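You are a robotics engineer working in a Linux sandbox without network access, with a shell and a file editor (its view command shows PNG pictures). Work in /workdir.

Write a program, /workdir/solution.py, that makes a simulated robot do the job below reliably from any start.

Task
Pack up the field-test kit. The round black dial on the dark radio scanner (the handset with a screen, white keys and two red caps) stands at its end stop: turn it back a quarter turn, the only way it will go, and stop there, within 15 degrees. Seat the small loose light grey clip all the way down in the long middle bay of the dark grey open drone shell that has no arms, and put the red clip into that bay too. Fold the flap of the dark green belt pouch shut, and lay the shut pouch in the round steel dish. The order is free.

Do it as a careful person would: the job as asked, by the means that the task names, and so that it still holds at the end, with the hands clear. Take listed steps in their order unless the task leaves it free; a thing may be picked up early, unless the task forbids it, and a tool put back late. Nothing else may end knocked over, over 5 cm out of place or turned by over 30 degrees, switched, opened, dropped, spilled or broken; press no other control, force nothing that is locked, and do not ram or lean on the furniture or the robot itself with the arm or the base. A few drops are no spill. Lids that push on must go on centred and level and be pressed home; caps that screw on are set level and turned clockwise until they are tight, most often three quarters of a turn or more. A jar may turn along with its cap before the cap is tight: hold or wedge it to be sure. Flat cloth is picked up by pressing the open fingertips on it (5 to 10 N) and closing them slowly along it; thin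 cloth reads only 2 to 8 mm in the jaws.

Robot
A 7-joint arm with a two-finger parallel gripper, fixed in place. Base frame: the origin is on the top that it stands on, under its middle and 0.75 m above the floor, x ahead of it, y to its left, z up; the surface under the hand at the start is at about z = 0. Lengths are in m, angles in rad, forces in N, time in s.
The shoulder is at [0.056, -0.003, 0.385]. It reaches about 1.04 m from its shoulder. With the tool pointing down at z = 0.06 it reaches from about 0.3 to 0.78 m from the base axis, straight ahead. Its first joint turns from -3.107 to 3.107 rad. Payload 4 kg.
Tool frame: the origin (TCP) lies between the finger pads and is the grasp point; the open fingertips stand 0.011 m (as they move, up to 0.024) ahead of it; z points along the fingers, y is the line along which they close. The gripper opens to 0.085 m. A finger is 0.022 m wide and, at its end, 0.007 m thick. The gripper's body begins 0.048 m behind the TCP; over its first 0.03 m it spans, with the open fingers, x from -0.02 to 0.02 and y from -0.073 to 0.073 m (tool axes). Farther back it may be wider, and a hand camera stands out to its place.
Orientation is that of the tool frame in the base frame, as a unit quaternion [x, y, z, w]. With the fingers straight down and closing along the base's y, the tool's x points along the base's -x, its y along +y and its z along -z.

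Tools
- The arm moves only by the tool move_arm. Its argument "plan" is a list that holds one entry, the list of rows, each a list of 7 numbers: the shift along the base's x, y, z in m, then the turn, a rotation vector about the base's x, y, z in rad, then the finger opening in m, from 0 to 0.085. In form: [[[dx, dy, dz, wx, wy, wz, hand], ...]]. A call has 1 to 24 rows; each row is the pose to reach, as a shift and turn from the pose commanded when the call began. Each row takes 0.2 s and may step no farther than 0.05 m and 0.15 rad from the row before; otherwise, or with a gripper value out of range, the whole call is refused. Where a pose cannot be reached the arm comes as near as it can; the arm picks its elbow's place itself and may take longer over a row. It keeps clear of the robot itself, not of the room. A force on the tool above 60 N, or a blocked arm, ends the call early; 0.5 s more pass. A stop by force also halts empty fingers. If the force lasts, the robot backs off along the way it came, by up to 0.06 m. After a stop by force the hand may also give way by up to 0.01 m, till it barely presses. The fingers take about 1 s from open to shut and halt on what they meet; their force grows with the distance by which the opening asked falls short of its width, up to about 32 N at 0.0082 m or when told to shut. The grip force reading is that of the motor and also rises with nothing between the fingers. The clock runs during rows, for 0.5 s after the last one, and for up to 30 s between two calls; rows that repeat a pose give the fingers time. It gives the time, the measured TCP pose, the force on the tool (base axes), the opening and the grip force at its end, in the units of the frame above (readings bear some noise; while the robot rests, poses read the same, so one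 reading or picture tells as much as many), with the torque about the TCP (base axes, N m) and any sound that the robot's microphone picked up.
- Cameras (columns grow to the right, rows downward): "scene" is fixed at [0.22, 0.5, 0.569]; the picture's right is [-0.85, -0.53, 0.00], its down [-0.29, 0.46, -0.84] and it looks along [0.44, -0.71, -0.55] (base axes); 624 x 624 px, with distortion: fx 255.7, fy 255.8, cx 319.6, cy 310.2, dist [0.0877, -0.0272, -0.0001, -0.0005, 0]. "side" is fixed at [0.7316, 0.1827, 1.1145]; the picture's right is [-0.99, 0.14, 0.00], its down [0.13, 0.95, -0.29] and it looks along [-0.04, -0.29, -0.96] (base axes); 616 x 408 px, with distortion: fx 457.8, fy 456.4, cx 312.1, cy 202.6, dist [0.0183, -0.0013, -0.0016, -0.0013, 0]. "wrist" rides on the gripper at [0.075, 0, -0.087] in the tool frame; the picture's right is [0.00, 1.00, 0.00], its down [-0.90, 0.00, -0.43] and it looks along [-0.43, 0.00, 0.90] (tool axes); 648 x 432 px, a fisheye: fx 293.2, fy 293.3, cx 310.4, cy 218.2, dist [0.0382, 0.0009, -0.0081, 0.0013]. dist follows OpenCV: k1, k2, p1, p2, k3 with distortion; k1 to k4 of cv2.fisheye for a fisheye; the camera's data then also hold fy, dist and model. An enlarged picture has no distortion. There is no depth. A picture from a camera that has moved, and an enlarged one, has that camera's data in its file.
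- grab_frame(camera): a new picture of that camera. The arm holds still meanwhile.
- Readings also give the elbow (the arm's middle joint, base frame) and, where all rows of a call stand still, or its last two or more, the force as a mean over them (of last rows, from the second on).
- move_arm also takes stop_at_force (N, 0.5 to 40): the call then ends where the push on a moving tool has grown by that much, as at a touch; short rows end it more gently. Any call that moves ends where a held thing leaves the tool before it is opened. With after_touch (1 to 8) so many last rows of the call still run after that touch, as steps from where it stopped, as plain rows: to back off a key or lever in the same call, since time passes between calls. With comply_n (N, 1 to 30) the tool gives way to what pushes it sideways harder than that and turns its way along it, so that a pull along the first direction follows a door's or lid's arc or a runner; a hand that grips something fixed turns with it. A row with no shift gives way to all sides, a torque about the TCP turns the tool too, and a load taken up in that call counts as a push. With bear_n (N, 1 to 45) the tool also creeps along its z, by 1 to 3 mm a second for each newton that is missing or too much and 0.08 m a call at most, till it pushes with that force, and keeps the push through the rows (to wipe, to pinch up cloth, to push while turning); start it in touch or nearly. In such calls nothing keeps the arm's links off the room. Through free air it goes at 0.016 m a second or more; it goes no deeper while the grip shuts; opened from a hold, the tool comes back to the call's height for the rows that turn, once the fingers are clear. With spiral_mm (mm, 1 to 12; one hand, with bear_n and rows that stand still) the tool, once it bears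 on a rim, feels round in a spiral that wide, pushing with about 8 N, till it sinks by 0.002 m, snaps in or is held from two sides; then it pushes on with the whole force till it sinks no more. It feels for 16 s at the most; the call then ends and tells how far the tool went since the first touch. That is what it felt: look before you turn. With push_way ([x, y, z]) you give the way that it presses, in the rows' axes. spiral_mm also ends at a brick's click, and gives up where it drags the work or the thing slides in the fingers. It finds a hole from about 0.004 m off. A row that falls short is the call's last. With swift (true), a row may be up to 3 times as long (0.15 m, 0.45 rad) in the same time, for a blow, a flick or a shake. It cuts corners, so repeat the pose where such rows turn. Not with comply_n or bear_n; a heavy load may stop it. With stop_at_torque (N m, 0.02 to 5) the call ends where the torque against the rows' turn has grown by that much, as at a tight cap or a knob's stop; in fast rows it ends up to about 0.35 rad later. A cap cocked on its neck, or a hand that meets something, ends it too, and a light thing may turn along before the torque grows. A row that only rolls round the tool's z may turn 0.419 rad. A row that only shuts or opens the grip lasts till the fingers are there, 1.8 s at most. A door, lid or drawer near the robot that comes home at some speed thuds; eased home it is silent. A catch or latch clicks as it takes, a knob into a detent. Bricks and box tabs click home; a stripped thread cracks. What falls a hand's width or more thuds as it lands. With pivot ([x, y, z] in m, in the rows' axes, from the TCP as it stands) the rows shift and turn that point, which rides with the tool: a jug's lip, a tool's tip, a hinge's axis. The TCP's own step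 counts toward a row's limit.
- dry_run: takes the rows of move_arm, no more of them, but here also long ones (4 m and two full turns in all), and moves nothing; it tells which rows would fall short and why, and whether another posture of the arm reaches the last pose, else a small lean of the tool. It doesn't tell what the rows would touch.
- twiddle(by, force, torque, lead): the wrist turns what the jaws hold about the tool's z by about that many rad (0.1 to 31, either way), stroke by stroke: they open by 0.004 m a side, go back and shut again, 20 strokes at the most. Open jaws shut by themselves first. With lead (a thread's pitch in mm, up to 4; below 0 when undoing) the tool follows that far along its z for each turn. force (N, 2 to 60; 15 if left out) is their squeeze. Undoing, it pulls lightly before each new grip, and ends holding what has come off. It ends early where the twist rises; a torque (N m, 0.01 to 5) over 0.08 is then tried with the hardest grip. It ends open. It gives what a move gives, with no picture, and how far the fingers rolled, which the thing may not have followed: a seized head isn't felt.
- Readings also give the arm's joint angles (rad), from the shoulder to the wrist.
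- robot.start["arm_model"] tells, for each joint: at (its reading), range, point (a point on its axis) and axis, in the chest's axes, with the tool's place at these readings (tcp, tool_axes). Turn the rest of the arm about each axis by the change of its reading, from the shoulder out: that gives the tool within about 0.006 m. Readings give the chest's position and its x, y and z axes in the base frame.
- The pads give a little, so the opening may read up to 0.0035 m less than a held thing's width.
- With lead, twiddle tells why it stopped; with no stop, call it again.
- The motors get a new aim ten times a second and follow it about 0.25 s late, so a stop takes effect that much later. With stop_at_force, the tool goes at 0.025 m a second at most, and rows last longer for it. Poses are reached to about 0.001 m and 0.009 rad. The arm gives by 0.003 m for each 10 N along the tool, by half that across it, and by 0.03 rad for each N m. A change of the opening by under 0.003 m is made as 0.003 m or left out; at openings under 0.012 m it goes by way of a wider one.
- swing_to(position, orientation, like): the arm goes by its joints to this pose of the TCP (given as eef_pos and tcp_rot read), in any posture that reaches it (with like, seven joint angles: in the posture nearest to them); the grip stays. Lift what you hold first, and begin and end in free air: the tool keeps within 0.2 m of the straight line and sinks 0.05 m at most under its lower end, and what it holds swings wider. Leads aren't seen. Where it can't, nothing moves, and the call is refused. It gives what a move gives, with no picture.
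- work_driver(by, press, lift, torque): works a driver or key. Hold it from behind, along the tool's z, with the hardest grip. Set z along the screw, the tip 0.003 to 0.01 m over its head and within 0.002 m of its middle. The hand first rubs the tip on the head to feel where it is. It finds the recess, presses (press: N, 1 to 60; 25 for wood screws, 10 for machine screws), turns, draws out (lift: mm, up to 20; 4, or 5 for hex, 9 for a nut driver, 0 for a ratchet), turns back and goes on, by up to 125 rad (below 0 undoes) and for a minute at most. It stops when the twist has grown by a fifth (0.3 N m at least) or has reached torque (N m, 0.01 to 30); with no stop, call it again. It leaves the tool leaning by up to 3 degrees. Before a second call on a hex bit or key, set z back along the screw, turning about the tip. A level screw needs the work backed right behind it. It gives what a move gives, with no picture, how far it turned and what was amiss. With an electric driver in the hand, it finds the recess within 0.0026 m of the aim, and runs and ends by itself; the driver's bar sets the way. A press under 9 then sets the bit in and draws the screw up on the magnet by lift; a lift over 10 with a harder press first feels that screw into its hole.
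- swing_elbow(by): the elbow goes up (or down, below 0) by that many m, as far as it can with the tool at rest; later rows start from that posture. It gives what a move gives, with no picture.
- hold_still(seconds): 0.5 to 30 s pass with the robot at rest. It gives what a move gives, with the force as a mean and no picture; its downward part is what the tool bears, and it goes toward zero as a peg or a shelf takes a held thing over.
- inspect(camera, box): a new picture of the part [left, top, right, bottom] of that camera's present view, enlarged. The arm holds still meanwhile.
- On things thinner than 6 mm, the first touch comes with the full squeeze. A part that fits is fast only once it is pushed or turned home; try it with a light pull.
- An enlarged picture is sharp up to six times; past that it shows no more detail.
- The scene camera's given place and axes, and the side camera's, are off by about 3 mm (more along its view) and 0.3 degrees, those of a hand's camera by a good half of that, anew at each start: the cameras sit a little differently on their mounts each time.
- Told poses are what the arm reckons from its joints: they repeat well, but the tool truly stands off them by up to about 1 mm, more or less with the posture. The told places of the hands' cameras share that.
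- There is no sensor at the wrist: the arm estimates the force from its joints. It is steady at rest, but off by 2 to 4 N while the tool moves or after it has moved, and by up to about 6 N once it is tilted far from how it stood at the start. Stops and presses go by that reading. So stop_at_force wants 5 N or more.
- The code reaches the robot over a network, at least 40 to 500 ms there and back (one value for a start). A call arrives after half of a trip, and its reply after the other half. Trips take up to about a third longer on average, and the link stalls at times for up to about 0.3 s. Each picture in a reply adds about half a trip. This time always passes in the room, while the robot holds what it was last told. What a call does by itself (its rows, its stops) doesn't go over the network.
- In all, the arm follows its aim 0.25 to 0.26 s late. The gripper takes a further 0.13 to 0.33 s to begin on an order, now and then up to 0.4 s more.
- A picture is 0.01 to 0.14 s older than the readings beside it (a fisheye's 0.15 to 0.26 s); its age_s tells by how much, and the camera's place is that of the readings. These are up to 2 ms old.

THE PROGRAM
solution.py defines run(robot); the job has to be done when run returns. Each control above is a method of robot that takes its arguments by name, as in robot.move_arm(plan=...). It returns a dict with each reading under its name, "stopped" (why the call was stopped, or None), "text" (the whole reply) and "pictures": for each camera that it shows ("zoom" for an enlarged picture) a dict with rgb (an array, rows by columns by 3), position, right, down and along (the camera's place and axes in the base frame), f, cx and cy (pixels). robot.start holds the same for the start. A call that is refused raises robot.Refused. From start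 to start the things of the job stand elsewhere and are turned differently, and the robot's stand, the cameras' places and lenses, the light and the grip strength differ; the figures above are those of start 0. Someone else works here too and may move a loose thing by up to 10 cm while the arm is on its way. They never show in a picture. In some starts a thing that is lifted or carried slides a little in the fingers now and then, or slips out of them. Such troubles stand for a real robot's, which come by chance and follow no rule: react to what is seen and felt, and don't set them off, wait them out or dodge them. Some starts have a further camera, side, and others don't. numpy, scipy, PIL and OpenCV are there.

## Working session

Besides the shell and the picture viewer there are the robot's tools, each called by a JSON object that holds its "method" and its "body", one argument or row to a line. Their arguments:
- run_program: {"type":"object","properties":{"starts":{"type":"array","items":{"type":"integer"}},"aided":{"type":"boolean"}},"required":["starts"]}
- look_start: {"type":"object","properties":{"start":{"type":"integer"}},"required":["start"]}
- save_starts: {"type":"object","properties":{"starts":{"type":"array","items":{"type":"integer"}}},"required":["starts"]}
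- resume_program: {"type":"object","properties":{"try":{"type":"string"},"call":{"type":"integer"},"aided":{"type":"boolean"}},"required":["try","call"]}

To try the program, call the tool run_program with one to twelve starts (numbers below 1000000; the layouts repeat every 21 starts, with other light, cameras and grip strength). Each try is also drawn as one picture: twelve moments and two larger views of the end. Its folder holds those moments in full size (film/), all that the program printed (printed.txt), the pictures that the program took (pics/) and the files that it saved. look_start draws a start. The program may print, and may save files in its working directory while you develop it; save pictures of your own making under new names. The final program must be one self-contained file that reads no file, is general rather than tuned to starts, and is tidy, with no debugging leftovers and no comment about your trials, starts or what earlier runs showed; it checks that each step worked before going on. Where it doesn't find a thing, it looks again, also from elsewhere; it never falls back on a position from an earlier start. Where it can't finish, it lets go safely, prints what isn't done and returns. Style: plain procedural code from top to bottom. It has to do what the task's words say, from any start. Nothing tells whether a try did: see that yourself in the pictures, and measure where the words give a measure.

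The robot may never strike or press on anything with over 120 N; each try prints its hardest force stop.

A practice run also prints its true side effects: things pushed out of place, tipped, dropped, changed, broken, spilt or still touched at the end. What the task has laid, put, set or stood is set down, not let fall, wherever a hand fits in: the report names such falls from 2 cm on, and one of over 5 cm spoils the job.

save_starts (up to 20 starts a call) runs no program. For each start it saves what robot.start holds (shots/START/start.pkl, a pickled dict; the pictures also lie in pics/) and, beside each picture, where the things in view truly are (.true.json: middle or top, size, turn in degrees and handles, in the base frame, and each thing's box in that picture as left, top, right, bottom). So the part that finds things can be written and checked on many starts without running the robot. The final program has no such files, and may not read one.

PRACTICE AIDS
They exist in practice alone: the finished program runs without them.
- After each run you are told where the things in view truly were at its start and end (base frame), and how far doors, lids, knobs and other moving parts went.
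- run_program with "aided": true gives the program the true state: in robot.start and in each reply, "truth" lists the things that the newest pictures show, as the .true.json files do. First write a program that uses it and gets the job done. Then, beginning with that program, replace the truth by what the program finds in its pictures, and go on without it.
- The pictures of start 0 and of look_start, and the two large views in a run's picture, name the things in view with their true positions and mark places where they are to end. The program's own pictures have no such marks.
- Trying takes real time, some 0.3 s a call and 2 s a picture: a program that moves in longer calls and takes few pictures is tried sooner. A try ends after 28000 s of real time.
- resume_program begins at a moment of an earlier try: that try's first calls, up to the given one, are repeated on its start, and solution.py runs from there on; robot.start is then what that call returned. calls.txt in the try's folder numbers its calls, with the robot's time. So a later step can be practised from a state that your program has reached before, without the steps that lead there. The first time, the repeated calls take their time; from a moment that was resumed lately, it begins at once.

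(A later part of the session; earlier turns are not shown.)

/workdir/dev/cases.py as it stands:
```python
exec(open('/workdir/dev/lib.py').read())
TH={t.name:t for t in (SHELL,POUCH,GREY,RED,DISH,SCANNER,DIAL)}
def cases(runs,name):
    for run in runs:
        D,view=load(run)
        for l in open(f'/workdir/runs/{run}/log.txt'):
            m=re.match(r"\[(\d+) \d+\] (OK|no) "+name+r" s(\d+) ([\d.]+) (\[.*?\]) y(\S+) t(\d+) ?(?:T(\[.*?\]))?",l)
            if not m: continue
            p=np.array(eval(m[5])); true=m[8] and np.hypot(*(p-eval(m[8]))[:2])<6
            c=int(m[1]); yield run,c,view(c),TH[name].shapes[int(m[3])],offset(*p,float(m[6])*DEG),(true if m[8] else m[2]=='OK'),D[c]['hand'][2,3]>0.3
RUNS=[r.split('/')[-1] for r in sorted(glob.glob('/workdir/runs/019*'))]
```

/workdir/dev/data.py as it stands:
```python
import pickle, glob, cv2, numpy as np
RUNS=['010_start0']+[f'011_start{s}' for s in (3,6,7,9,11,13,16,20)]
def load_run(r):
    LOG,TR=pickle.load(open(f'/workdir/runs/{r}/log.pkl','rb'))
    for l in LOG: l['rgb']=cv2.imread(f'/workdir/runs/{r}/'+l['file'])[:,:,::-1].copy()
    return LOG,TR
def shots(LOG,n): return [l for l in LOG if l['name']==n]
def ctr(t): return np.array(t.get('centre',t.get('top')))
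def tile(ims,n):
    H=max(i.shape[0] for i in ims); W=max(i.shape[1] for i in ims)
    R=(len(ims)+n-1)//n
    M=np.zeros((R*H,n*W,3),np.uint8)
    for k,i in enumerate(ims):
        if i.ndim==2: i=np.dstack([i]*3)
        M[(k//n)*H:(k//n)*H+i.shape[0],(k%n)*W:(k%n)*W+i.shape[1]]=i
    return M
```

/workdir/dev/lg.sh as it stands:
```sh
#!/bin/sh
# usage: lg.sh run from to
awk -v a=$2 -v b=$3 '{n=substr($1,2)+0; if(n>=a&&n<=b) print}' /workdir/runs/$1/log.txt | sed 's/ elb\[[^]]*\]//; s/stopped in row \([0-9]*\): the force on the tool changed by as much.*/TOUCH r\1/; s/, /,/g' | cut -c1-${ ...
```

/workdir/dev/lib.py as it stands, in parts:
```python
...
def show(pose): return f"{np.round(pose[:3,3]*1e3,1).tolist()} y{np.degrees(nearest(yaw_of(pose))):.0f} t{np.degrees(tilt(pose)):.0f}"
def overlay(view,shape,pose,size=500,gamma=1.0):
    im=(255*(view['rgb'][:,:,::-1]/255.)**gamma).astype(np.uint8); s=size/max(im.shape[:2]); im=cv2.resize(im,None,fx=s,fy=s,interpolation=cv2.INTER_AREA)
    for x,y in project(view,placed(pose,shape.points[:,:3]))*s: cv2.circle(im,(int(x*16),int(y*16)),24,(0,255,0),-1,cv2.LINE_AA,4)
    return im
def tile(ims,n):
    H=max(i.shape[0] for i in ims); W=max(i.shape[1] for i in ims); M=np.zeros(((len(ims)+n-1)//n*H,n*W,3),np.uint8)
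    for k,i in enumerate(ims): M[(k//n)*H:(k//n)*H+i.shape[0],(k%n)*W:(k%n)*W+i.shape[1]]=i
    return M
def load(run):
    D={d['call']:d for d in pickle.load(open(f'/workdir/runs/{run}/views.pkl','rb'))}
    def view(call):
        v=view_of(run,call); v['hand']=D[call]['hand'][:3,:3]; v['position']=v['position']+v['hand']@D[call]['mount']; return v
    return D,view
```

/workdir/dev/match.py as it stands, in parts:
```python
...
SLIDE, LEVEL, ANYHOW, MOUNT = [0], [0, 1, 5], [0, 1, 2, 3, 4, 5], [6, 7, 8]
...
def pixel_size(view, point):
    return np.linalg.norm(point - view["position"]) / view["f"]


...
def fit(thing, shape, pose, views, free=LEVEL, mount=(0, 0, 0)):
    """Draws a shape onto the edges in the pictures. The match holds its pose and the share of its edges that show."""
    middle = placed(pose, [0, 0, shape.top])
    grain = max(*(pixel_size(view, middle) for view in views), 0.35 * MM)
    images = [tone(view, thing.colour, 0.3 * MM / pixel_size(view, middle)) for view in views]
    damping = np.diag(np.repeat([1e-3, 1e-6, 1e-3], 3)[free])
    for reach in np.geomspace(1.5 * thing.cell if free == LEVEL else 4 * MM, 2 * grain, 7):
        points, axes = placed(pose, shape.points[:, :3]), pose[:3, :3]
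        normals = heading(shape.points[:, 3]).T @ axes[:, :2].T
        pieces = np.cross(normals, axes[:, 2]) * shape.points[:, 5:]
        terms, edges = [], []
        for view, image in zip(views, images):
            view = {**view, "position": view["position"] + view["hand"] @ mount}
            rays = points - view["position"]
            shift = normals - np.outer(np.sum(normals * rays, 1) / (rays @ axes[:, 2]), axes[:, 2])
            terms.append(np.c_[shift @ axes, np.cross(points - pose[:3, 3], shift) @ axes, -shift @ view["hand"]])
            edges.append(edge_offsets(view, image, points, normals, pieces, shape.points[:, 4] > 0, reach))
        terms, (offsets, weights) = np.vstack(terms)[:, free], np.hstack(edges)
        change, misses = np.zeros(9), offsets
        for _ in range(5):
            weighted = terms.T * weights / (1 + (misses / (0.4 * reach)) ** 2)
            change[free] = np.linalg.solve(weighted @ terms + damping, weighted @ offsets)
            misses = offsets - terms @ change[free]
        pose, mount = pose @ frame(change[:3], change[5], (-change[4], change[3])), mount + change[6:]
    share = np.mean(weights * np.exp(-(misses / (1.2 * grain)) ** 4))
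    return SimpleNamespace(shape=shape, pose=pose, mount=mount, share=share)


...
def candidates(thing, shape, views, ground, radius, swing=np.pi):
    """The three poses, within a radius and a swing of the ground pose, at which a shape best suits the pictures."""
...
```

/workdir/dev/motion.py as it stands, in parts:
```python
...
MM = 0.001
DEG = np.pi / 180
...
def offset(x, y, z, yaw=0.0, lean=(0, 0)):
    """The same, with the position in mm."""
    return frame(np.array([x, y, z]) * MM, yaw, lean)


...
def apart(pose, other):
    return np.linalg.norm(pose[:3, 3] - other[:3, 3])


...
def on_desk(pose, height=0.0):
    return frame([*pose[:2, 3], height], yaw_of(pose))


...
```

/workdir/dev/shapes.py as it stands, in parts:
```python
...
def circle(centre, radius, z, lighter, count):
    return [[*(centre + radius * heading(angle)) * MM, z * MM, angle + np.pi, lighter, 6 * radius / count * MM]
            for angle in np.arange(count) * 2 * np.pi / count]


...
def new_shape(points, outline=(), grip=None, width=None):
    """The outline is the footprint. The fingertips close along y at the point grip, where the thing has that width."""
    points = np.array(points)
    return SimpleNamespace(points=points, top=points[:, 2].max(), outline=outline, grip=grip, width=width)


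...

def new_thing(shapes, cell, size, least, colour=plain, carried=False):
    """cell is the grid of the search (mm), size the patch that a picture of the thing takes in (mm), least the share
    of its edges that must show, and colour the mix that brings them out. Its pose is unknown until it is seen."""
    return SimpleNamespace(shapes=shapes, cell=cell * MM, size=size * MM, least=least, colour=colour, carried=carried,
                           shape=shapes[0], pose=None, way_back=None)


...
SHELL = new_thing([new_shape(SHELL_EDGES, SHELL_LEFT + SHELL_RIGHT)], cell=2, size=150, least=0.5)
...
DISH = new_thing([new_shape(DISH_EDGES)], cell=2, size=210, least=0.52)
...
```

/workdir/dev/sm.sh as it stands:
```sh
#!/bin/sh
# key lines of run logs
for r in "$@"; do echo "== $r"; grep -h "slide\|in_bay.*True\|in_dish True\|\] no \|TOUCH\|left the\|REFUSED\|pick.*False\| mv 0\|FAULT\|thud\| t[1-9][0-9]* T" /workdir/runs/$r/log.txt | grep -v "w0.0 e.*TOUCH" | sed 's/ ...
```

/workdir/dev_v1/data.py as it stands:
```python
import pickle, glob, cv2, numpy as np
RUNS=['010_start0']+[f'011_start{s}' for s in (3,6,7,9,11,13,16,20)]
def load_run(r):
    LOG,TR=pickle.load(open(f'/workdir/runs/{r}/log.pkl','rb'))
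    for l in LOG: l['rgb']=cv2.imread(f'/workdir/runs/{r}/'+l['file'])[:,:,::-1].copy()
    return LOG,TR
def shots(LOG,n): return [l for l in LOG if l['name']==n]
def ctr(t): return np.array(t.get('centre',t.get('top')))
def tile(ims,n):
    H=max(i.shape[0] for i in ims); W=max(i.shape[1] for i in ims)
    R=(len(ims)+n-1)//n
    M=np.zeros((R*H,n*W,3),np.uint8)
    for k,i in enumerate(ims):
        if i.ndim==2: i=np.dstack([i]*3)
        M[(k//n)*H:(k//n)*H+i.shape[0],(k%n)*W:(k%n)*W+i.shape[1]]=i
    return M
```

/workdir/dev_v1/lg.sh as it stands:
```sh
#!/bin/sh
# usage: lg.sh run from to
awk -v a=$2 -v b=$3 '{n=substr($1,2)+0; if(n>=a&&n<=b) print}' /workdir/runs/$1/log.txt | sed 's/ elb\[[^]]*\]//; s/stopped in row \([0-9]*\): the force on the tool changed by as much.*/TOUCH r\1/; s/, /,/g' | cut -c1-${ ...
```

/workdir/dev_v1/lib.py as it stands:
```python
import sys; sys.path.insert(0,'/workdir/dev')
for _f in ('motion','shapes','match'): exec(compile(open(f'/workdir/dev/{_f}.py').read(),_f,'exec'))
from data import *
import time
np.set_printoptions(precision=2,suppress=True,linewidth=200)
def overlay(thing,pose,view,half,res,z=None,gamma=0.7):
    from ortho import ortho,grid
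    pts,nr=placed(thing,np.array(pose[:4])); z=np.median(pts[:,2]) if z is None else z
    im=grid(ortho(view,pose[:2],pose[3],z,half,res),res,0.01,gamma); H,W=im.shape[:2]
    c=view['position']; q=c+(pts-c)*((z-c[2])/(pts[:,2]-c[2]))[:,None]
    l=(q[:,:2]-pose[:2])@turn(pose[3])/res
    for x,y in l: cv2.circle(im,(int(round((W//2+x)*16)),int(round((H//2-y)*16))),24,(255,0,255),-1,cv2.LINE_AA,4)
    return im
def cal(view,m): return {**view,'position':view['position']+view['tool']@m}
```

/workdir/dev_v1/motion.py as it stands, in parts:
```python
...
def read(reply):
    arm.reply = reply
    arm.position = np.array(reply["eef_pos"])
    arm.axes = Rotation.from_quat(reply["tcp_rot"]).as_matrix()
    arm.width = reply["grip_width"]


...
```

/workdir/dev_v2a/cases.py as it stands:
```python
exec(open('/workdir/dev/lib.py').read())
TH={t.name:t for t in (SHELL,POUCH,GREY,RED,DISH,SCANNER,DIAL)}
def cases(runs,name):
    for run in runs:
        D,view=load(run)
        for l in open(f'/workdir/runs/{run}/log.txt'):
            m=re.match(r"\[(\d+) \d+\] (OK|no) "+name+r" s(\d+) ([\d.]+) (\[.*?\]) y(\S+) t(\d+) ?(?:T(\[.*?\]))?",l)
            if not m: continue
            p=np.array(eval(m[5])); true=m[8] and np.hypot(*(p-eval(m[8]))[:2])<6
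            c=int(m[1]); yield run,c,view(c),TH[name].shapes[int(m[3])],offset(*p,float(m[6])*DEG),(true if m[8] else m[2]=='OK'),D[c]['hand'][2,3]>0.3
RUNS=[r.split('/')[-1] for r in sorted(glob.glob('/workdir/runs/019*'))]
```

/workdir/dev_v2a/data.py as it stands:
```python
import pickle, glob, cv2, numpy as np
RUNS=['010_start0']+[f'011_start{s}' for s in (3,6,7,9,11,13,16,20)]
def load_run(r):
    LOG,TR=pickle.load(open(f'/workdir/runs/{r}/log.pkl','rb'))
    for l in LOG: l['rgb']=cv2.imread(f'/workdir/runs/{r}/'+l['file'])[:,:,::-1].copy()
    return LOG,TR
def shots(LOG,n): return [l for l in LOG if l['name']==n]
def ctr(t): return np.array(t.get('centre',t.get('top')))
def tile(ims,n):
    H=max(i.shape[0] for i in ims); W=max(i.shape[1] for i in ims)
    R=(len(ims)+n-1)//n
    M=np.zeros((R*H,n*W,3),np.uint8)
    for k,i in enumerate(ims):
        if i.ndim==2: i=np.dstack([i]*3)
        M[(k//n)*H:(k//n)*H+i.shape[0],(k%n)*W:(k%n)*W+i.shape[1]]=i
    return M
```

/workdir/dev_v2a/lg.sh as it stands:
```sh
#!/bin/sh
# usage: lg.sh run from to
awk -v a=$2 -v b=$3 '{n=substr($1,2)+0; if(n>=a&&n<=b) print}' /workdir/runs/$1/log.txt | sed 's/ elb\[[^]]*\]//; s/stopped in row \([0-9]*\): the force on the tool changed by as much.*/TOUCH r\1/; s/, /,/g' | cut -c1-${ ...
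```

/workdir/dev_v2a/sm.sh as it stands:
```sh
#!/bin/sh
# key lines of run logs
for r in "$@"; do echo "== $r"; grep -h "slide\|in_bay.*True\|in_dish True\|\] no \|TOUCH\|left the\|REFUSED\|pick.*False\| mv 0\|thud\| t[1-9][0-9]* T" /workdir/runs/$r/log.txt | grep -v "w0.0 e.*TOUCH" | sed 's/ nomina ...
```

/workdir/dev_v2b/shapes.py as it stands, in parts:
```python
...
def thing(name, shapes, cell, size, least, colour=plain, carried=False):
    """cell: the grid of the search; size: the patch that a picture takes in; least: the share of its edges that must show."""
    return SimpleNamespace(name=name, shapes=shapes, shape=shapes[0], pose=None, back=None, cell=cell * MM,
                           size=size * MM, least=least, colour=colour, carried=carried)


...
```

View /workdir/runs/026_start108/film.png

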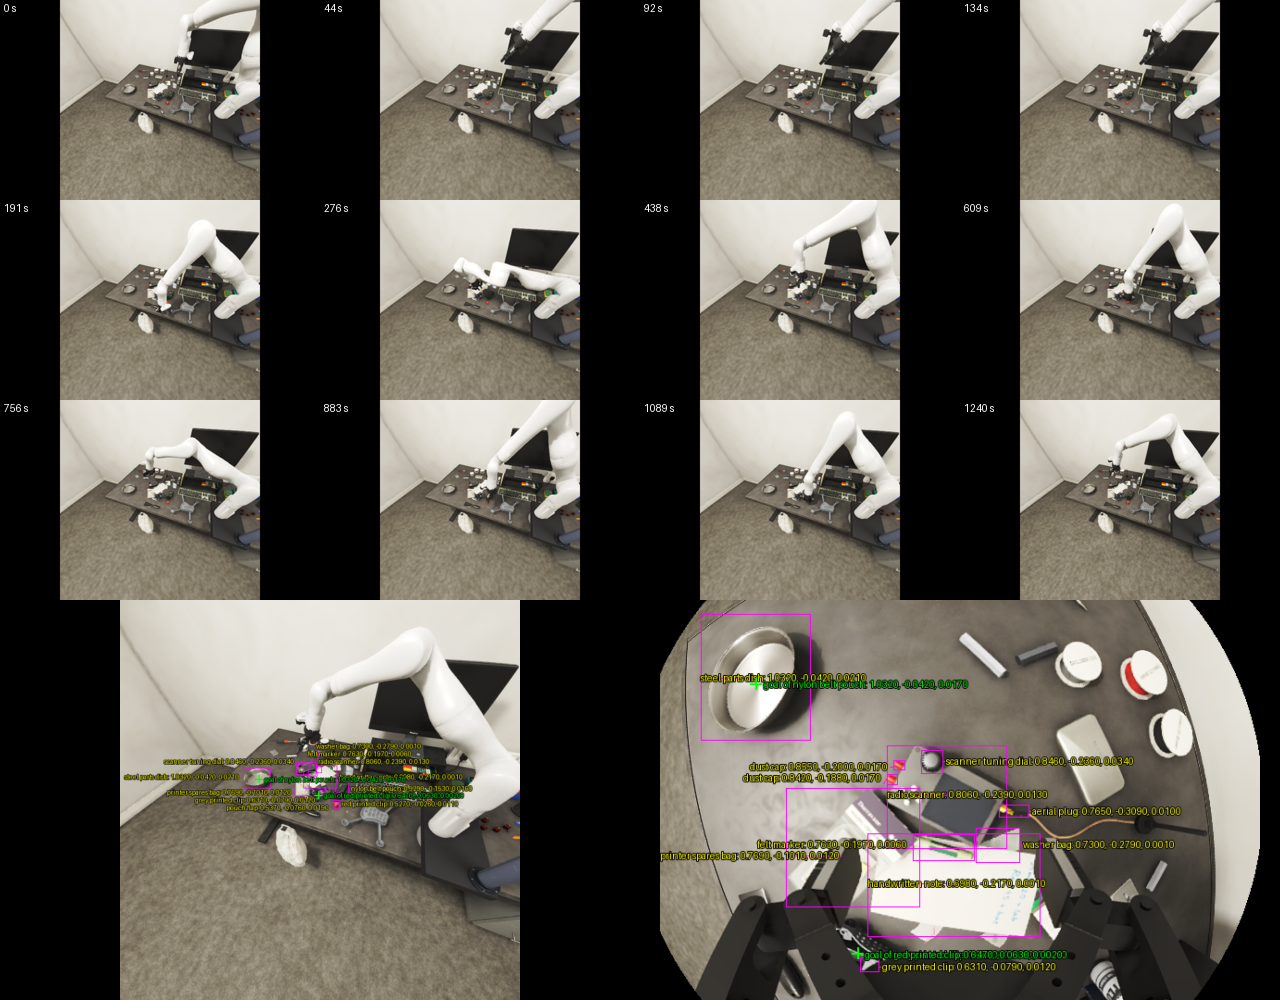

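```bash
cd /workdir && cat > /tmp/v.py <<'EOF'
exec(open('/workdir/dev/lib.py').read())
D,view=load('026_start108')
ims=[]
for c,T,p in ((22,SHELL,offset(649.5,-60,0,-130*DEG)),(61,DISH,offset(1032.2,-40.2,0,-10*DEG))):
    v=view(c); print(v['rgb'].shape,v['f'],pixel_size(v,p[:3,3])); ims+= [overlay(v,T.shape,p,640)]
D,view=load('026_start110')
for c in (22,):
    v=view(c); ims+=[overlay(v,SHELL.shape,D[c+3]['poses']['drone shell'][0],640)]
cv2.imwrite('/tmp/a.png',tile(ims,3))
EOF
python3 /tmp/v.py; for s in 99 100 101 102 103 104 105 106 107 108 109 110; do echo -n "$s: "; for n in "drone shell" "dish s0" "dish rim" "pouch" "grey clip" "red clip" "scanner" "dial"; do grep "\] \(OK\|no\) $n" runs/026_start$s/log.txt | sed 's/.* s[0-9] \([0-9.]*\) .*/\1/' | head -8 | sort | sed -n '1p;$p' | tr '\n' '-'; echo -n "  "; done; echo; done
```

```text
(648, 648, 3) 779.4 0.00031045082040413355
(648, 648, 3) 643.2 0.00045357433158548936
99: 0.73-0.99-  0.69-0.85-  0.97-0.97-  0.76-0.91-  0.96-0.97-  0.90-0.96-  0.81-0.85-  0.95-0.97-  
100: 0.71-0.99-  0.67-0.86-  0.96-0.96-  0.74-0.87-  0.89-0.97-  0.88-0.98-  0.81-0.87-  0.94-0.97-  
101: 0.69-0.99-  0.58-0.75-  0.93-0.93-  0.73-0.94-  0.96-0.97-  0.92-0.97-  0.78-0.86-  0.95-0.96-  
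102: 0.69-0.99-  0.64-0.85-  0.95-0.95-  0.73-0.94-  0.91-0.98-  0.89-0.98-  0.82-0.85-  0.95-0.97-  
103: 0.71-0.99-  0.68-0.84-  0.89-0.89-  0.70-0.97-  0.94-0.97-  0.86-0.97-  0.74-0.88-  0.95-0.97-  
104: 0.16-0.98-  0.16-0.83-  0.86-0.86-  0.32-0.98-  0.91-0.99-  0.94-0.98-  0.21-0.86-  0.90-0.97-  
105: 0.54-0.99-  0.58-0.89-  0.95-0.95-  0.69-0.95-  0.69-0.97-  0.84-0.97-  0.69-0.87-  0.95-0.96-  
106: 0.72-0.99-  0.64-0.87-  0.99-0.99-  0.75-0.97-  0.79-0.99-  0.93-0.98-  0.74-0.87-  0.95-0.97-  
107: 0.73-0.99-  0.68-0.90-  0.75-0.75-  0.72-0.94-  0.83-0.97-  0.89-0.98-  0.81-0.85-  0.95-0.97-  
108: 0.27-0.94-  0.30-0.82-    0.94-0.94-  0.81-0.97-  0.68-0.98-  0.67-0.77-  0.94-0.96-  
109: 0.72-0.99-  0.57-0.87-  0.99-0.99-  0.71-0.97-  0.94-0.98-  0.89-0.98-  0.75-0.86-  0.95-0.97-  
110: 0.63-0.99-  0.69-0.75-  0.97-0.97-  0.71-0.93-  0.93-0.97-  0.90-0.97-  0.80-0.84-  0.94-0.97-  
```

View /tmp/a.png

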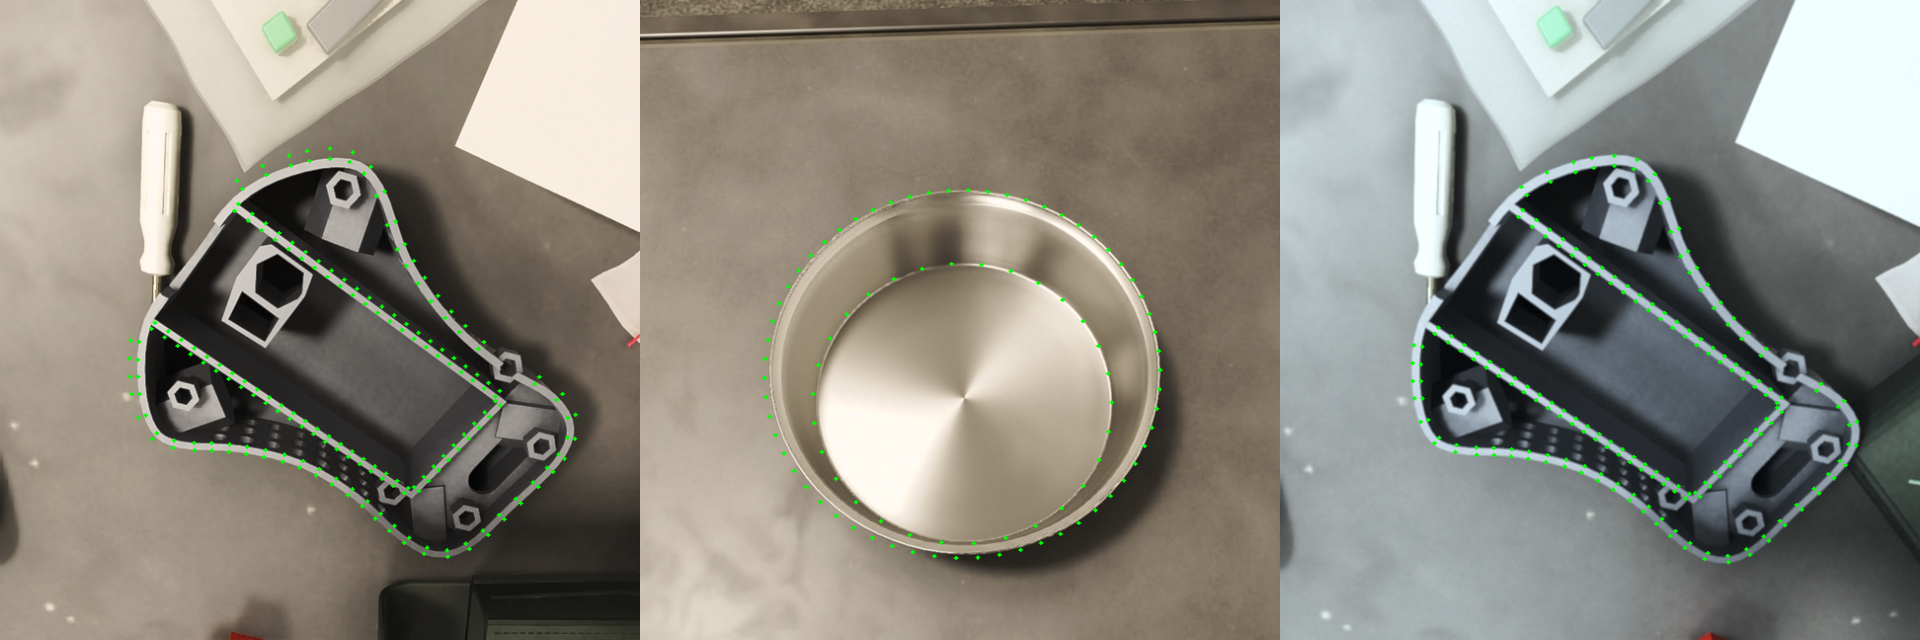

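```bash
cd /workdir && cat > /tmp/v.py <<'EOF'
exec(open('/workdir/dev/lib.py').read())
D,view=load('026_start108')
v=view(22); m=fit(SHELL,SHELL.shape,offset(649.5,-60,0,-130*DEG),[v],LEVEL+[8]); print(m.share,m.mount*1e3,show(m.pose))
v=view(61); v['position']=v['position']+v['hand']@m.mount; m2=fit(DISH,DISH.shape,offset(1032.2,-40.2,0,-10*DEG),[v]); print(m2.share,show(m2.pose))
EOF
python3 /tmp/v.py; for r in runs/02[026]_start*; do echo "$r $(grep -h "OK drone shell.*\] *$" $r/log.txt | grep -o "^\[[0-9]* \|s0 [0-9.]*\|\[[-0-9.,]*\] *$" | tr '\n' ' ' | cut -c1-60) first close-up: $(grep "drone shell" $r/log.txt | awk '{n=substr($1,2)+0; if(n>19){print $7; exit}}')"; done
```

```text
0.9938606658275505 [0.   0.   4.58] [647.5, -60.8, 0.0] y-131 t0
0.7170212770311778 [1031.8, -41.3, 0.0] y-10 t0
runs/020_start0 [31  s0 0.98 [-0.9,-1.0,2.3]  first close-up: 0.81
runs/020_start1 [31  s0 0.99 [0.3,0.6,4.1]  first close-up: 0.54
runs/020_start11 [31  s0 0.96 [0.0,-0.9,0.3]  first close-up: 0.98
runs/020_start12 [31  s0 0.99 [-2.3,0.7,0.5]  first close-up: 0.99
runs/020_start13 [62  s0 0.98 [-0.4,-0.3,1.5]  first close-up: 0.98
runs/020_start14 [31  s0 0.98 [1.1,-1.2,-2.2]  first close-up: 0.79
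runs/020_start17 [31  s0 0.97 [-1.2,-0.3,-1.2]  first close-up: 0.87
runs/020_start18 [31  s0 0.98 [1.1,0.1,2.5]  first close-up: 0.78
runs/020_start19 [31  s0 0.98 [1.1,-0.3,0.3]  first close-up: 0.99
runs/020_start2 [31  s0 0.95 [1.7,1.1,-0.1]  first close-up: 0.99
runs/020_start4 [31  s0 0.93 [-0.0,-0.4,-2.7]  first close-up: 0.66
runs/020_start6 [31  s0 0.98 [0.1,-0.3,0.5]  first close-up: 0.97
runs/022_start21 [31  s0 0.98 [-2.3,0.8,-1.4]  first close-up: 0.86
runs/022_start22 [31  s0 0.98 [0.9,-1.4,2.8]  first close-up: 0.77
runs/022_start23  first close-up: 0.98
runs/022_start24 [31  s0 0.96 [-0.8,1.1,-2.3]  first close-up: 0.75
runs/022_start25 [31  s0 0.98 [-2.6,-2.0,-2.1]  first close-up: 0.81
runs/022_start26 [31  s0 0.95 [-1.0,1.0,0.7]  first close-up: 0.94
runs/022_start27 [44  s0 0.98 [-2.3,0.3,-1.5]  first close-up: 0.80
runs/022_start28 [31  s0 0.96 [1.6,-1.9,2.1]  first close-up: 0.83
runs/022_start29 [31  s0 0.98 [-0.6,-1.5,-0.1]  first close-up: 0.99
runs/022_start30 [31  s0 0.90 [1.8,-1.6,0.7]  first close-up: 0.88
runs/022_start31 [31  s0 0.98 [-1.8,-0.2,1.0]  first close-up: 0.90
runs/022_start32 [31  s0 0.98 [-2.4,-0.4,1.9]  first close-up: 0.84
runs/026_start100 [31  s0 0.98 [-0.2,-1.0,-1.5]  first close-up: 0.84
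runs/026_start101 [31  s0 0.93 [-0.1,0.6,-0.3]  first close-up: 0.99
runs/026_start102 [31  s0 0.96 [-1.1,0.2,-0.1]  first close-up: 0.98
runs/026_start103 [31  s0 0.96 [-0.6,0.0,0.1]  first close-up: 0.99
runs/026_start104 [62  s0 0.98 [0.3,0.8,-1.3]  first close-up: 0.93
runs/026_start105 [31  s0 0.98 [-2.5,-2.1,-4.0]  first close-up: 0.54
runs/026_start106 [31  s0 0.99 [-0.2,0.4,-1.6]  first close-up: 0.84
runs/026_start107 [31  s0 0.98 [-0.2,-2.2,-0.5]  first close-up: 0.98
runs/026_start108  first close-up: 0.49
runs/026_start109 [31  s0 0.97 [-1.1,1.0,-2.9]  first close-up: 0.72
runs/026_start110 [31  s0 0.97 [-0.0,0.8,-0.7]  first close-up: 0.98
runs/026_start99 [31  s0 0.98 [-1.5,-0.2,2.8]  first close-up: 0.73
```

```bash
cd /workdir && dev/lg.sh 026_start104 0 75 120 | grep -v swing; dev/sm.sh 026_start99 026_start100 026_start101 026_start102 026_start103 026_start105 026_start106 026_start107 026_start109 026_start110 | grep -v "in_bay\|in_dish\|TOUCH"
```

```text
[9 12] no drone shell s0 0.24 [413.7,-481.3,0.0] y-175 t0  
[11 14] no drone shell s0 0.16 [416.4,-174.3,0.0] y135 t0  
[13 16] no drone shell s0 0.19 [657.8,-415.2,0.0] y135 t0  
[15 22] no pouch s0 0.43 [411.9,-466.5,0.0] y-176 t0  
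[17 24] no pouch s0 0.36 [377.1,-483.0,0.0] y-174 t0  
[19 25] no pouch s0 0.32 [387.0,-473.7,0.0] y35 t0  
[21 31] OK grey clip s0 0.92 [378.5,-357.0,0.0] y-103 t0  
[23 37] OK red clip s0 0.94 [323.6,-441.2,0.0] y20 t0  
[25 44] no scanner s0 0.29 [477.7,-217.7,0.0] y-45 t0  
[27 45] no scanner s0 0.21 [430.6,-182.9,0.0] y-48 t0  
[29 46] no scanner s0 0.21 [419.6,-131.0,0.0] y-141 t0  
[31 50] no dish s0 0.16 [485.7,-74.0,0.0] y-10 t0  
[33 52] no dish s0 0.20 [477.7,-152.6,0.0] y-10 t0  
[35 53] no dish s0 0.24 [441.6,-137.7,0.0] y-10 t0  
[36 57]  mv 1 [289.1,-327.8,480.4] J[-0.2,-0.2,0.6,2.0,0.3,0.8,-0.3] w85.1 e [-0.3,-0.1,0.4] F [0.3,1.7,-2.0] 
[44 63] OK drone shell s0 0.93 [413.5,-502.4,0.0] y-176 t0  
[46 68] OK pouch s0 0.88 [237.9,-531.6,0.0] y-127 t0  
[48 76] OK scanner s0 0.74 [403.1,-740.9,0.0] y179 t0  
[50 80] OK dish s0 0.54 [570.5,-819.6,0.0] y-55 t0  
[53 85] OK drone shell s0 0.86 [413.8,-501.7,0.0] y-176 t0  
[62 107] OK drone shell s0 0.98 [415.4,-501.9,0.0] y-176 t0  [0.3,0.8,-1.3]
[65 115] OK dish s0 0.57 [570.2,-817.9,0.0] y-55 t0  
[71 121] OK pouch s0 0.93 [239.5,-530.5,0.0] y-127 t0  
[71 121] flap shut False None
[71 121] come pouch room 4
[73 130]  mv 1 [175.4,-616.6,123.6] J[-1.4,1.0,-0.0,1.1,0.0,1.0,2.3] w85.1 e [0.4,-0.1,-0.1] F [-0.3,3.1,0.5] 
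[75 131] OK pouch s0 0.98 [239.6,-531.1,0.0] y-127 t0  
== 026_start99
[76 149] slide pouch [-0.3] true None 
[114 207] slide grey clip [0.0] true None 
[152 265] slide red clip [-0.4] true None 
== 026_start100
[84 146] slide grey clip [0.6] true None 
[122 202] slide red clip [-0.2] true None 
[202 325] slide pouch [-1.0] true None 
== 026_start101
[76 164] slide pouch [1.0] true None 
[114 223] slide grey clip [-0.4] true None 
[152 287] slide red clip [1.0] true None 
== 026_start102
[76 156] slide pouch [1.3] true None 
[115 217] slide grey clip [-0.2] true None 
[153 278] slide red clip [0.7] true None 
== 026_start103
[76 153] slide pouch [1.0] true None 
[115 217] slide grey clip [-1.4] true None 
[153 268] slide red clip [0.1] true None 
== 026_start105
[76 156] slide pouch [2.0] true None 
[114 218] slide grey clip [0.3] true None 
[152 273] slide red clip [-0.8] true None 
== 026_start106
[76 147] slide pouch [0.8] true None 
[114 199] slide grey clip [-1.0] true None 
[152 252] slide red clip [-1.1] true None 
== 026_start107
[76 146] slide pouch [0.8] true None 
[114 194] slide grey clip [-0.7] true None 
[152 243] slide red clip [-0.6] true None 
== 026_start109
[76 158] slide pouch [0.7] true None 
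[114 216] slide grey clip [-1.5] true None 
[152 277] slide red clip [1.0] true None 
== 026_start110
[76 142] slide pouch [0.0] true None 
[114 190] slide grey clip [-0.5] true None 
[152 237] slide red clip [1.9] true None 
```

```bash
cd /workdir && dev/lg.sh 022_start23 18 62 130 | grep -v swing; cat > /tmp/sh.py <<'EOF'
import re,glob,sys,numpy as np,collections
name=sys.argv[1]
R=collections.defaultdict(list)
for f in sorted(glob.glob('/workdir/runs/02[0236]_start*/log.txt')):
    if '108' in f: continue
    L=[re.match(r"\[(\d+) \d+\] (OK|no) "+name+r" s(\d+) ([\d.]+) (\[.*?\]) y(\S+) t(\d+) ?(?:T(\[.*?\]))?",l) for l in open(f)]
    L=[m for m in L if m]
    ok=[np.array(eval(m[5])) for m in L if m[2]=='OK']
    for k,m in enumerate(L):
        p=np.array(eval(m[5])); 
        e=np.hypot(*(p-eval(m[8]))[:2]) if m[8] else min(np.hypot(*(p-q)[:2]) for q in ok)
        R['true' if e<6 else 'near' if e<25 else 'false'].append((float(m[4]),f.split('/')[-2],int(m[1])))
print('true',len(R['true']),sorted(R['true'])[:14]); print('near',sorted(R['near'])[-8:]); print('false',len(R['false']),sorted(R['false'])[-8:])
EOF
for n in dish "dish rim" pouch scanner; do echo "== $n"; python3 /tmp/sh.py "$n"; done
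```

```text
[19 48] OK dish s0 0.62 [1018.8,55.5,0.0] y-10 t0 T[1013.0,57.0,21.0] y-53.0 t0  
[22 54] OK drone shell s0 0.98 [651.2,-61.0,0.0] y-131 t0 T[647.0,-63.0,2.0] y-131.0 t  
[31 78] no drone shell s0 0.56 [650.0,-61.6,0.0] y-131 t0 T[647.0,-63.0,2.0] y-131.0 t  [-1.2,-0.8,-0.3]
[34 86] OK drone shell s0 0.98 [651.1,-61.1,0.0] y-131 t0 T[647.0,-63.0,2.0] y-131.0 t  
[43 110] no drone shell s0 0.56 [650.0,-61.6,0.0] y-131 t0 T[647.0,-63.0,2.0] y-131.0 t  [-1.5,-0.6,-0.5]
[46 117] OK drone shell s0 0.98 [651.1,-61.2,0.0] y-131 t0 T[647.0,-63.0,2.0] y-131.0 t  
[55 141] no drone shell s0 0.56 [650.0,-61.5,0.0] y-131 t0 T[647.0,-63.0,2.0] y-131.0 t  [-1.2,-0.5,-0.7]
[58 149] OK dish s0 0.66 [1015.6,56.9,0.0] y-10 t0 T[1013.0,57.0,21.0] y-53.0 t0  
== dish
true 253 [(0.32, '022_start21', 115), (0.32, '022_start21', 222), (0.33, '022_start21', 191), (0.34, '022_start23', 98), (0.35, '022_start21', 79), (0.35, '022_start21', 160), (0.36, '022_start21', 76), (0.36, '022_start31', 74), (0.39, '020_start0', 74), (0.39, '020_start1', 74), (0.39, '022_start21', 154), (0.4, '022_start21', 125), (0.4, '022_start21', 224), (0.4, '022_start23', 100)]
near [(0.31, '022_start21', 74), (0.31, '022_start21', 267), (0.32, '022_start21', 123), (0.33, '022_start24', 74), (0.36, '022_start21', 230), (0.39, '022_start24', 76), (0.41, '022_start21', 162), (0.42, '022_start21', 117)]
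false 17 [(0.22, '023_start34', 35), (0.24, '026_start104', 35), (0.28, '023_start23', 246), (0.32, '020_start13', 33), (0.34, '022_start21', 193), (0.36, '020_start13', 31), (0.41, '022_start21', 81), (0.42, '022_start21', 232)]
== dish rim
true 15 [(0.75, '026_start107', 74), (0.86, '026_start104', 105), (0.89, '026_start103', 74), (0.93, '026_start101', 74), (0.95, '026_start102', 74), (0.95, '026_start105', 74), (0.96, '023_start21', 114), (0.96, '023_start27', 114), (0.96, '023_start33', 143), (0.96, '026_start100', 200), (0.97, '023_start33', 109), (0.97, '026_start110', 74), (0.97, '026_start99', 74), (0.99, '026_start106', 74)]
near []
false 0 []
== pouch
true 302 [(0.43, '023_start27', 106), (0.54, '023_start23', 258), (0.55, '022_start27', 11), (0.56, '023_start27', 11), (0.58, '020_start0', 11), (0.58, '020_start19', 11), (0.59, '020_start18', 11), (0.59, '023_start27', 102), (0.59, '023_start34', 46), (0.61, '022_start31', 11), (0.68, '023_start35', 94), (0.69, '023_start33', 74), (0.69, '026_start105', 11), (0.7, '026_start103', 218)]
near [(0.29, '023_start34', 404), (0.29, '023_start34', 419), (0.32, '023_start34', 392), (0.33, '023_start34', 134), (0.33, '023_start34', 149), (0.35, '023_start34', 413), (0.64, '023_start33', 97), (0.78, '023_start33', 101)]
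false 44 [(0.4, '022_start27', 15), (0.42, '023_start34', 170), (0.43, '026_start104', 15), (0.44, '023_start34', 185), (0.44, '023_start34', 434), (0.45, '023_start34', 447), (0.45, '023_start34', 477), (0.46, '023_start34', 475)]
== scanner
true 206 [(0.56, '022_start23', 264), (0.59, '022_start23', 232), (0.6, '022_start23', 196), (0.62, '022_start23', 214), (0.66, '020_start1', 17), (0.66, '022_start28', 17), (0.68, '022_start30', 17), (0.69, '020_start17', 17), (0.69, '026_start105', 17), (0.7, '022_start23', 17), (0.7, '023_start23', 17), (0.71, '020_start2', 17), (0.74, '023_start34', 48), (0.74, '026_start103', 17)]
near [(0.37, '023_start21', 307)]
false 12 [(0.21, '026_start104', 29), (0.22, '020_start13', 27), (0.22, '023_start34', 27), (0.24, '023_start35', 150), (0.26, '020_start13', 25), (0.28, '023_start34', 25), (0.29, '026_start104', 25), (0.33, '023_start34', 29)]
```

```bash
cd /workdir && dev/lg.sh 023_start23 18 36 130 | grep -v swing; for r in runs/026_start*; do echo "$r $(grep "\] \(OK\|no\) dish s0" $r/log.txt | awk '{printf "%s:%s ", substr($1,2), $6}' | cut -c1-150)"; done; cat > /tmp/v.py <<'EOF'
exec(open('/workdir/dev/cases.py').read())
C=[c for c in cases(['026_start101','026_start104','026_start109','026_start105'],'dish') if c[5]]
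M=sorted([(fit(DISH,c[3],c[4],[c[2]]),c) for c in C],key=lambda m:m[0].share)[:6]
for m,c in M: print(c[:2],round(m.share,2),c[6])
cv2.imwrite('/tmp/a.png',tile([overlay(c[2],m.shape,m.pose,620) for m,c in M],3))
EOF
python3 /tmp/v.py
```

```text
[19 46] OK dish s0 0.61 [1018.8,55.5,0.0] y-10 t0 T[1013.0,57.0,21.0] y-53.0 t0  
[22 52] OK drone shell s0 0.99 [651.2,-61.1,0.0] y-131 t0 T[647.0,-63.0,2.0] y-131.0 t  
[31 76] OK drone shell s0 0.95 [647.9,-61.9,0.0] y-131 t0 T[647.0,-63.0,2.0] y-131.0 t  [-3.3,-1.1,-0.6]
[34 84] OK dish s0 0.74 [1012.8,55.8,0.0] y-10 t0 T[1013.0,57.0,21.0] y-53.0 t0  
runs/026_start100 19:0.67 34:0.80 55:0.84 181:0.81 211:0.86 
runs/026_start101 19:0.69 34:0.62 55:0.58 85:0.75 211:0.75 
runs/026_start102 19:0.64 34:0.85 55:0.85 85:0.83 212:0.83 
runs/026_start103 19:0.84 34:0.79 55:0.79 85:0.68 212:0.69 
runs/026_start104 31:0.16 33:0.20 35:0.24 50:0.54 65:0.57 86:0.56 116:0.78 242:0.83 
runs/026_start105 19:0.58 34:0.71 55:0.73 85:0.89 211:0.89 
runs/026_start106 19:0.70 34:0.72 55:0.64 85:0.87 211:0.87 
runs/026_start107 19:0.68 34:0.83 55:0.81 85:0.90 211:0.90 
runs/026_start108 19:0.82 61:0.50 67:0.50 70:0.30 76:0.49 79:0.49 88:0.79 91:0.50 491:0.48 497:0.49 503:0.50 506:0.49 515:0.80 518:0.50 
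runs/026_start109 19:0.57 34:0.87 55:0.87 85:0.78 211:0.80 
runs/026_start110 19:0.69 34:0.73 55:0.74 85:0.75 211:0.75 
runs/026_start99 19:0.85 34:0.82 55:0.75 85:0.69 211:0.77 
('026_start104', 50) 0.53 True
('026_start104', 86) 0.56 False
('026_start104', 65) 0.57 False
('026_start109', 19) 0.57 True
('026_start101', 55) 0.58 False
('026_start105', 19) 0.59 True
```

View /tmp/a.png

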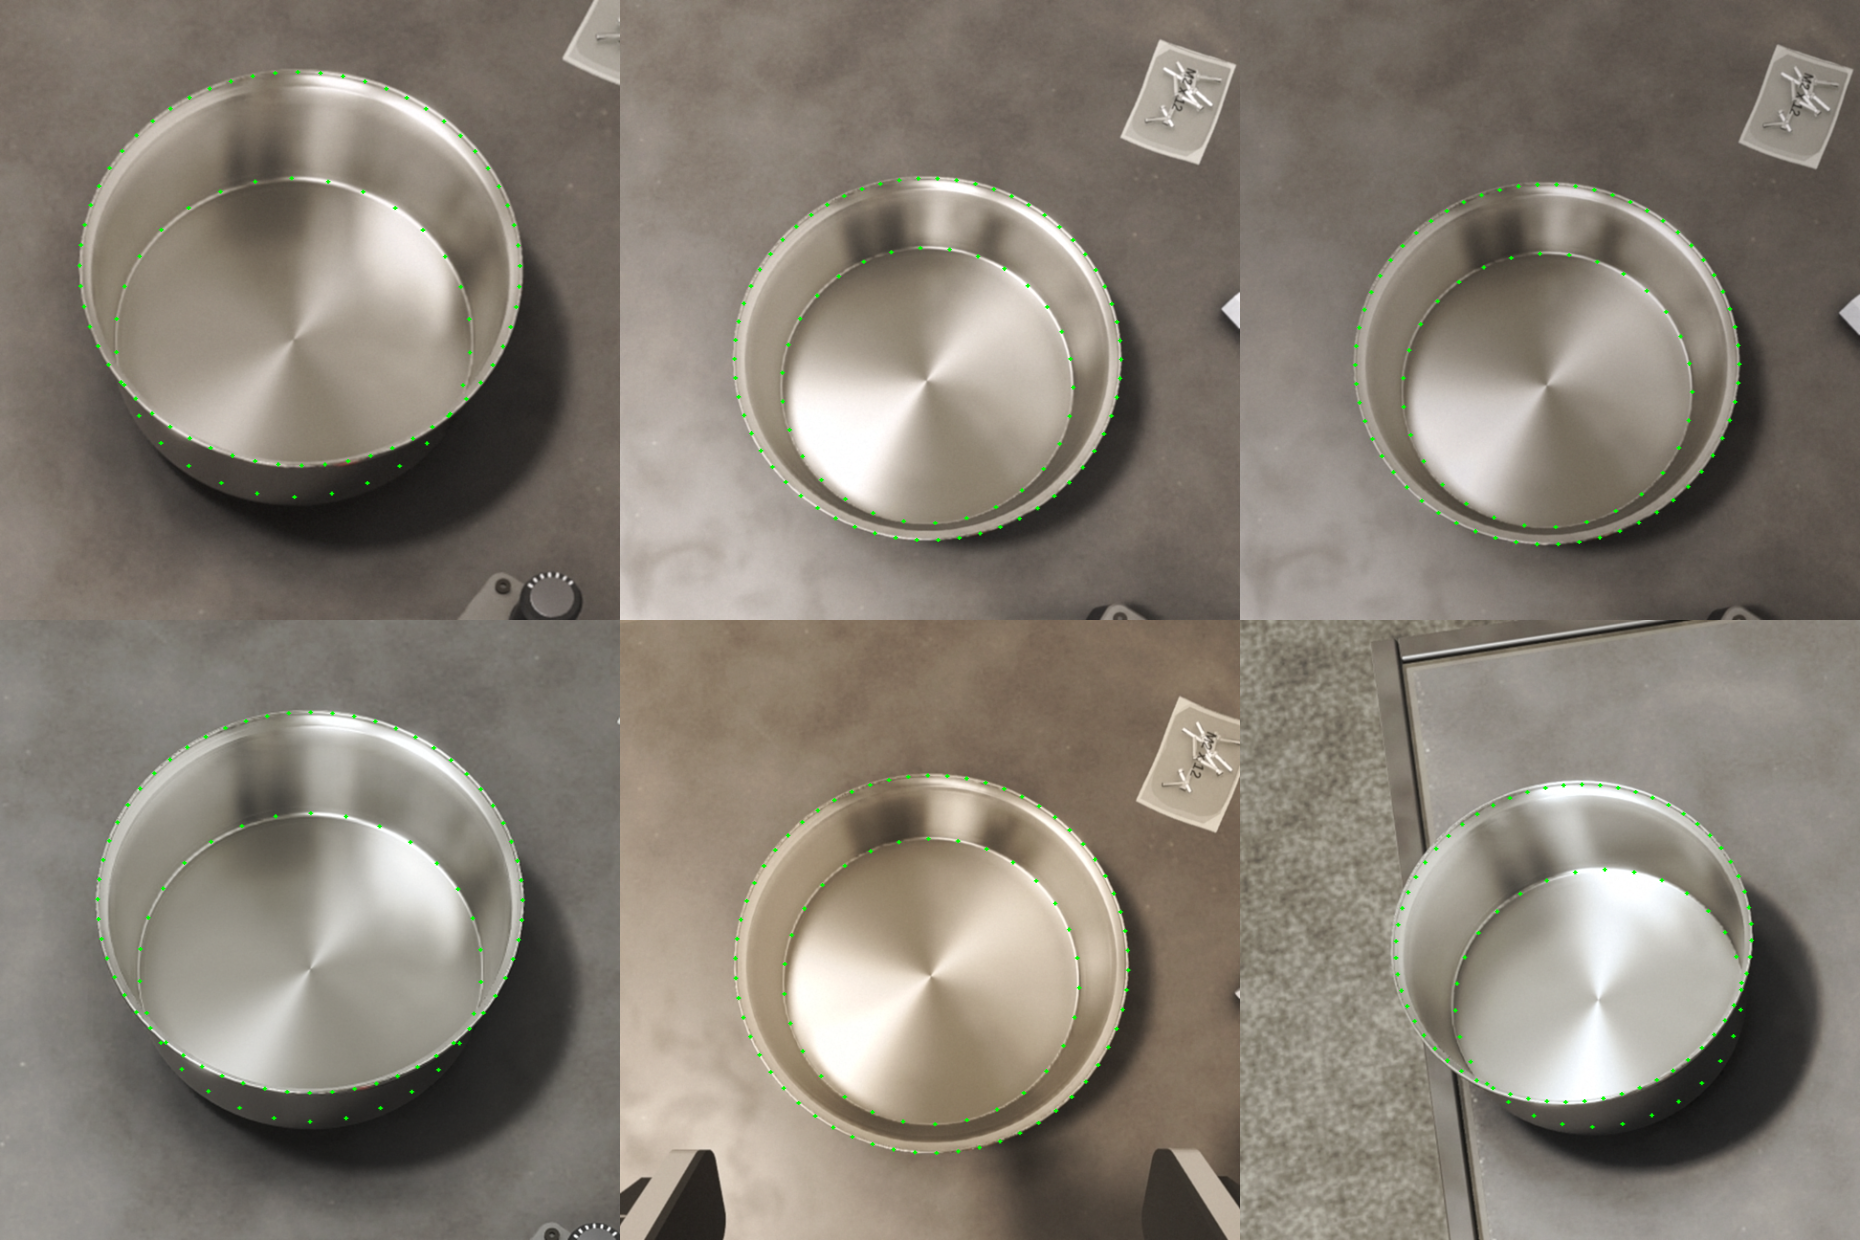

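```bash
cd /workdir && python3 - <<'EOF'
s=open('dev/match.py').read()
s=s.replace("for view in views), 0.35 * MM)","for view in views), thing.grain)")
open('dev/match.py','w').write(s)
s=open('dev/shapes.py').read()
s=s.replace('''def new_thing(shapes, cell, size, least, colour=plain, carried=False):
    """cell is the grid of the search (mm), size the patch that a picture of the thing takes in (mm), least the share
    of its edges that must show, and colour the mix that brings them out. Its pose is unknown until it is seen."""
    return SimpleNamespace(shapes=shapes, cell=cell * MM, size=size * MM, least=least, colour=colour, carried=carried,
                           shape=shapes[0], pose=None, way_back=None)
''','''def new_thing(shapes, cell, size, least, grain=0.35, colour=plain, carried=False):
    """cell is the grid of the search, size the patch that a picture of the thing takes in, least the share of its
    edges that must show, grain how far they may stray, and colour the mix that brings them out.
    Its pose is unknown until it is seen."""
    return SimpleNamespace(shapes=shapes, cell=cell * MM, size=size * MM, least=least, grain=grain * MM, colour=colour,
                           carried=carried, shape=shapes[0], pose=None, way_back=None)
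''')
open('dev/shapes.py','w').write(s)
EOF
cat > /tmp/v.py <<'EOF'
exec(open('/workdir/dev/cases.py').read())
runs=[r.split('/')[-1] for r in sorted(glob.glob('/workdir/runs/026*')) if '108' not in r]+['020_start13','023_start34','023_start23','023_start21','023_start27']
C=list(cases(runs,'dish')); T=[c for c in C if c[5]]; F=[c for c in C if not c[5]]
F+=[c for n in ('drone shell','scanner','pouch') for c in list(cases(runs[:11],n))[::9]]
print(len(T),len(F))
V={'unsigned':circle((0,0),74.8,42,0,60)+circle((0,0),63,14,0,30),'signed rim':circle((0,0),75,42,1,60)+circle((0,0),63,14,0,30),'rim only':circle((0,0),75,42,1,72)}
for vn,pts in V.items():
    S=new_shape(pts)
    FC=[(c,candidates(DISH,S,[c[2]],on_desk(c[4]),0.03)) for c in F]
    for g in (0.35,0.7,1.0):
        DISH.grain=g*MM
        M=[fit(DISH,S,c[4],[c[2]]) for c in T]
        t=np.array([m.share for m in M]); far=np.array([c[6] for c in T])
        f=sorted(max(fit(DISH,S,p,[c[2]]).share for p in P) for c,P in FC)
        print(vn,g,'far',np.sort(t[far])[:4],'close',np.sort(t[~far])[:4],'false',np.array(f[-4:]),'shift',round(np.max([apart(m.pose,c[4]) for m,c in zip(M,T)])*1e3,1),flush=True)
EOF
python3 /tmp/v.py
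```

```text
83 43
unsigned 0.35 far [0.53 0.57 0.59 0.61] close [0.5  0.56 0.57 0.58] false [0.36 0.77 0.79 0.8 ] shift 0.1
unsigned 0.7 far [0.63 0.65 0.67 0.67] close [0.54 0.79 0.8  0.8 ] false [0.43 0.86 0.87 0.9 ] shift 0.5
unsigned 1.0 far [0.68 0.75 0.76 0.76] close [0.58 0.92 0.92 0.92] false [0.52 0.88 0.93 0.93] shift 0.7
signed rim 0.35 far [0.47 0.5  0.5  0.52] close [0.49 0.57 0.63 0.66] false [0.26 0.69 0.74 0.82] shift 1.1
signed rim 0.7 far [0.64 0.65 0.66 0.68] close [0.52 0.83 0.84 0.84] false [0.34 0.86 0.88 0.9 ] shift 0.9
signed rim 1.0 far [0.7  0.79 0.81 0.81] close [0.54 0.7  0.72 0.8 ] false [0.43 0.8  0.87 0.91] shift 0.9
rim only 0.35 far [0.54 0.55 0.57 0.57] close [0.44 0.49 0.64 0.68] false [0.25 0.68 0.8  0.86] shift 1.7
rim only 0.7 far [0.66 0.71 0.78 0.8 ] close [0.5  0.5  0.52 0.76] false [0.33 0.84 0.88 0.91] shift 1.5
rim only 1.0 far [0.85 0.86 0.9  0.92] close [0.56 0.64 0.68 0.72] false [0.42 0.78 0.85 0.91] shift 1.2
```

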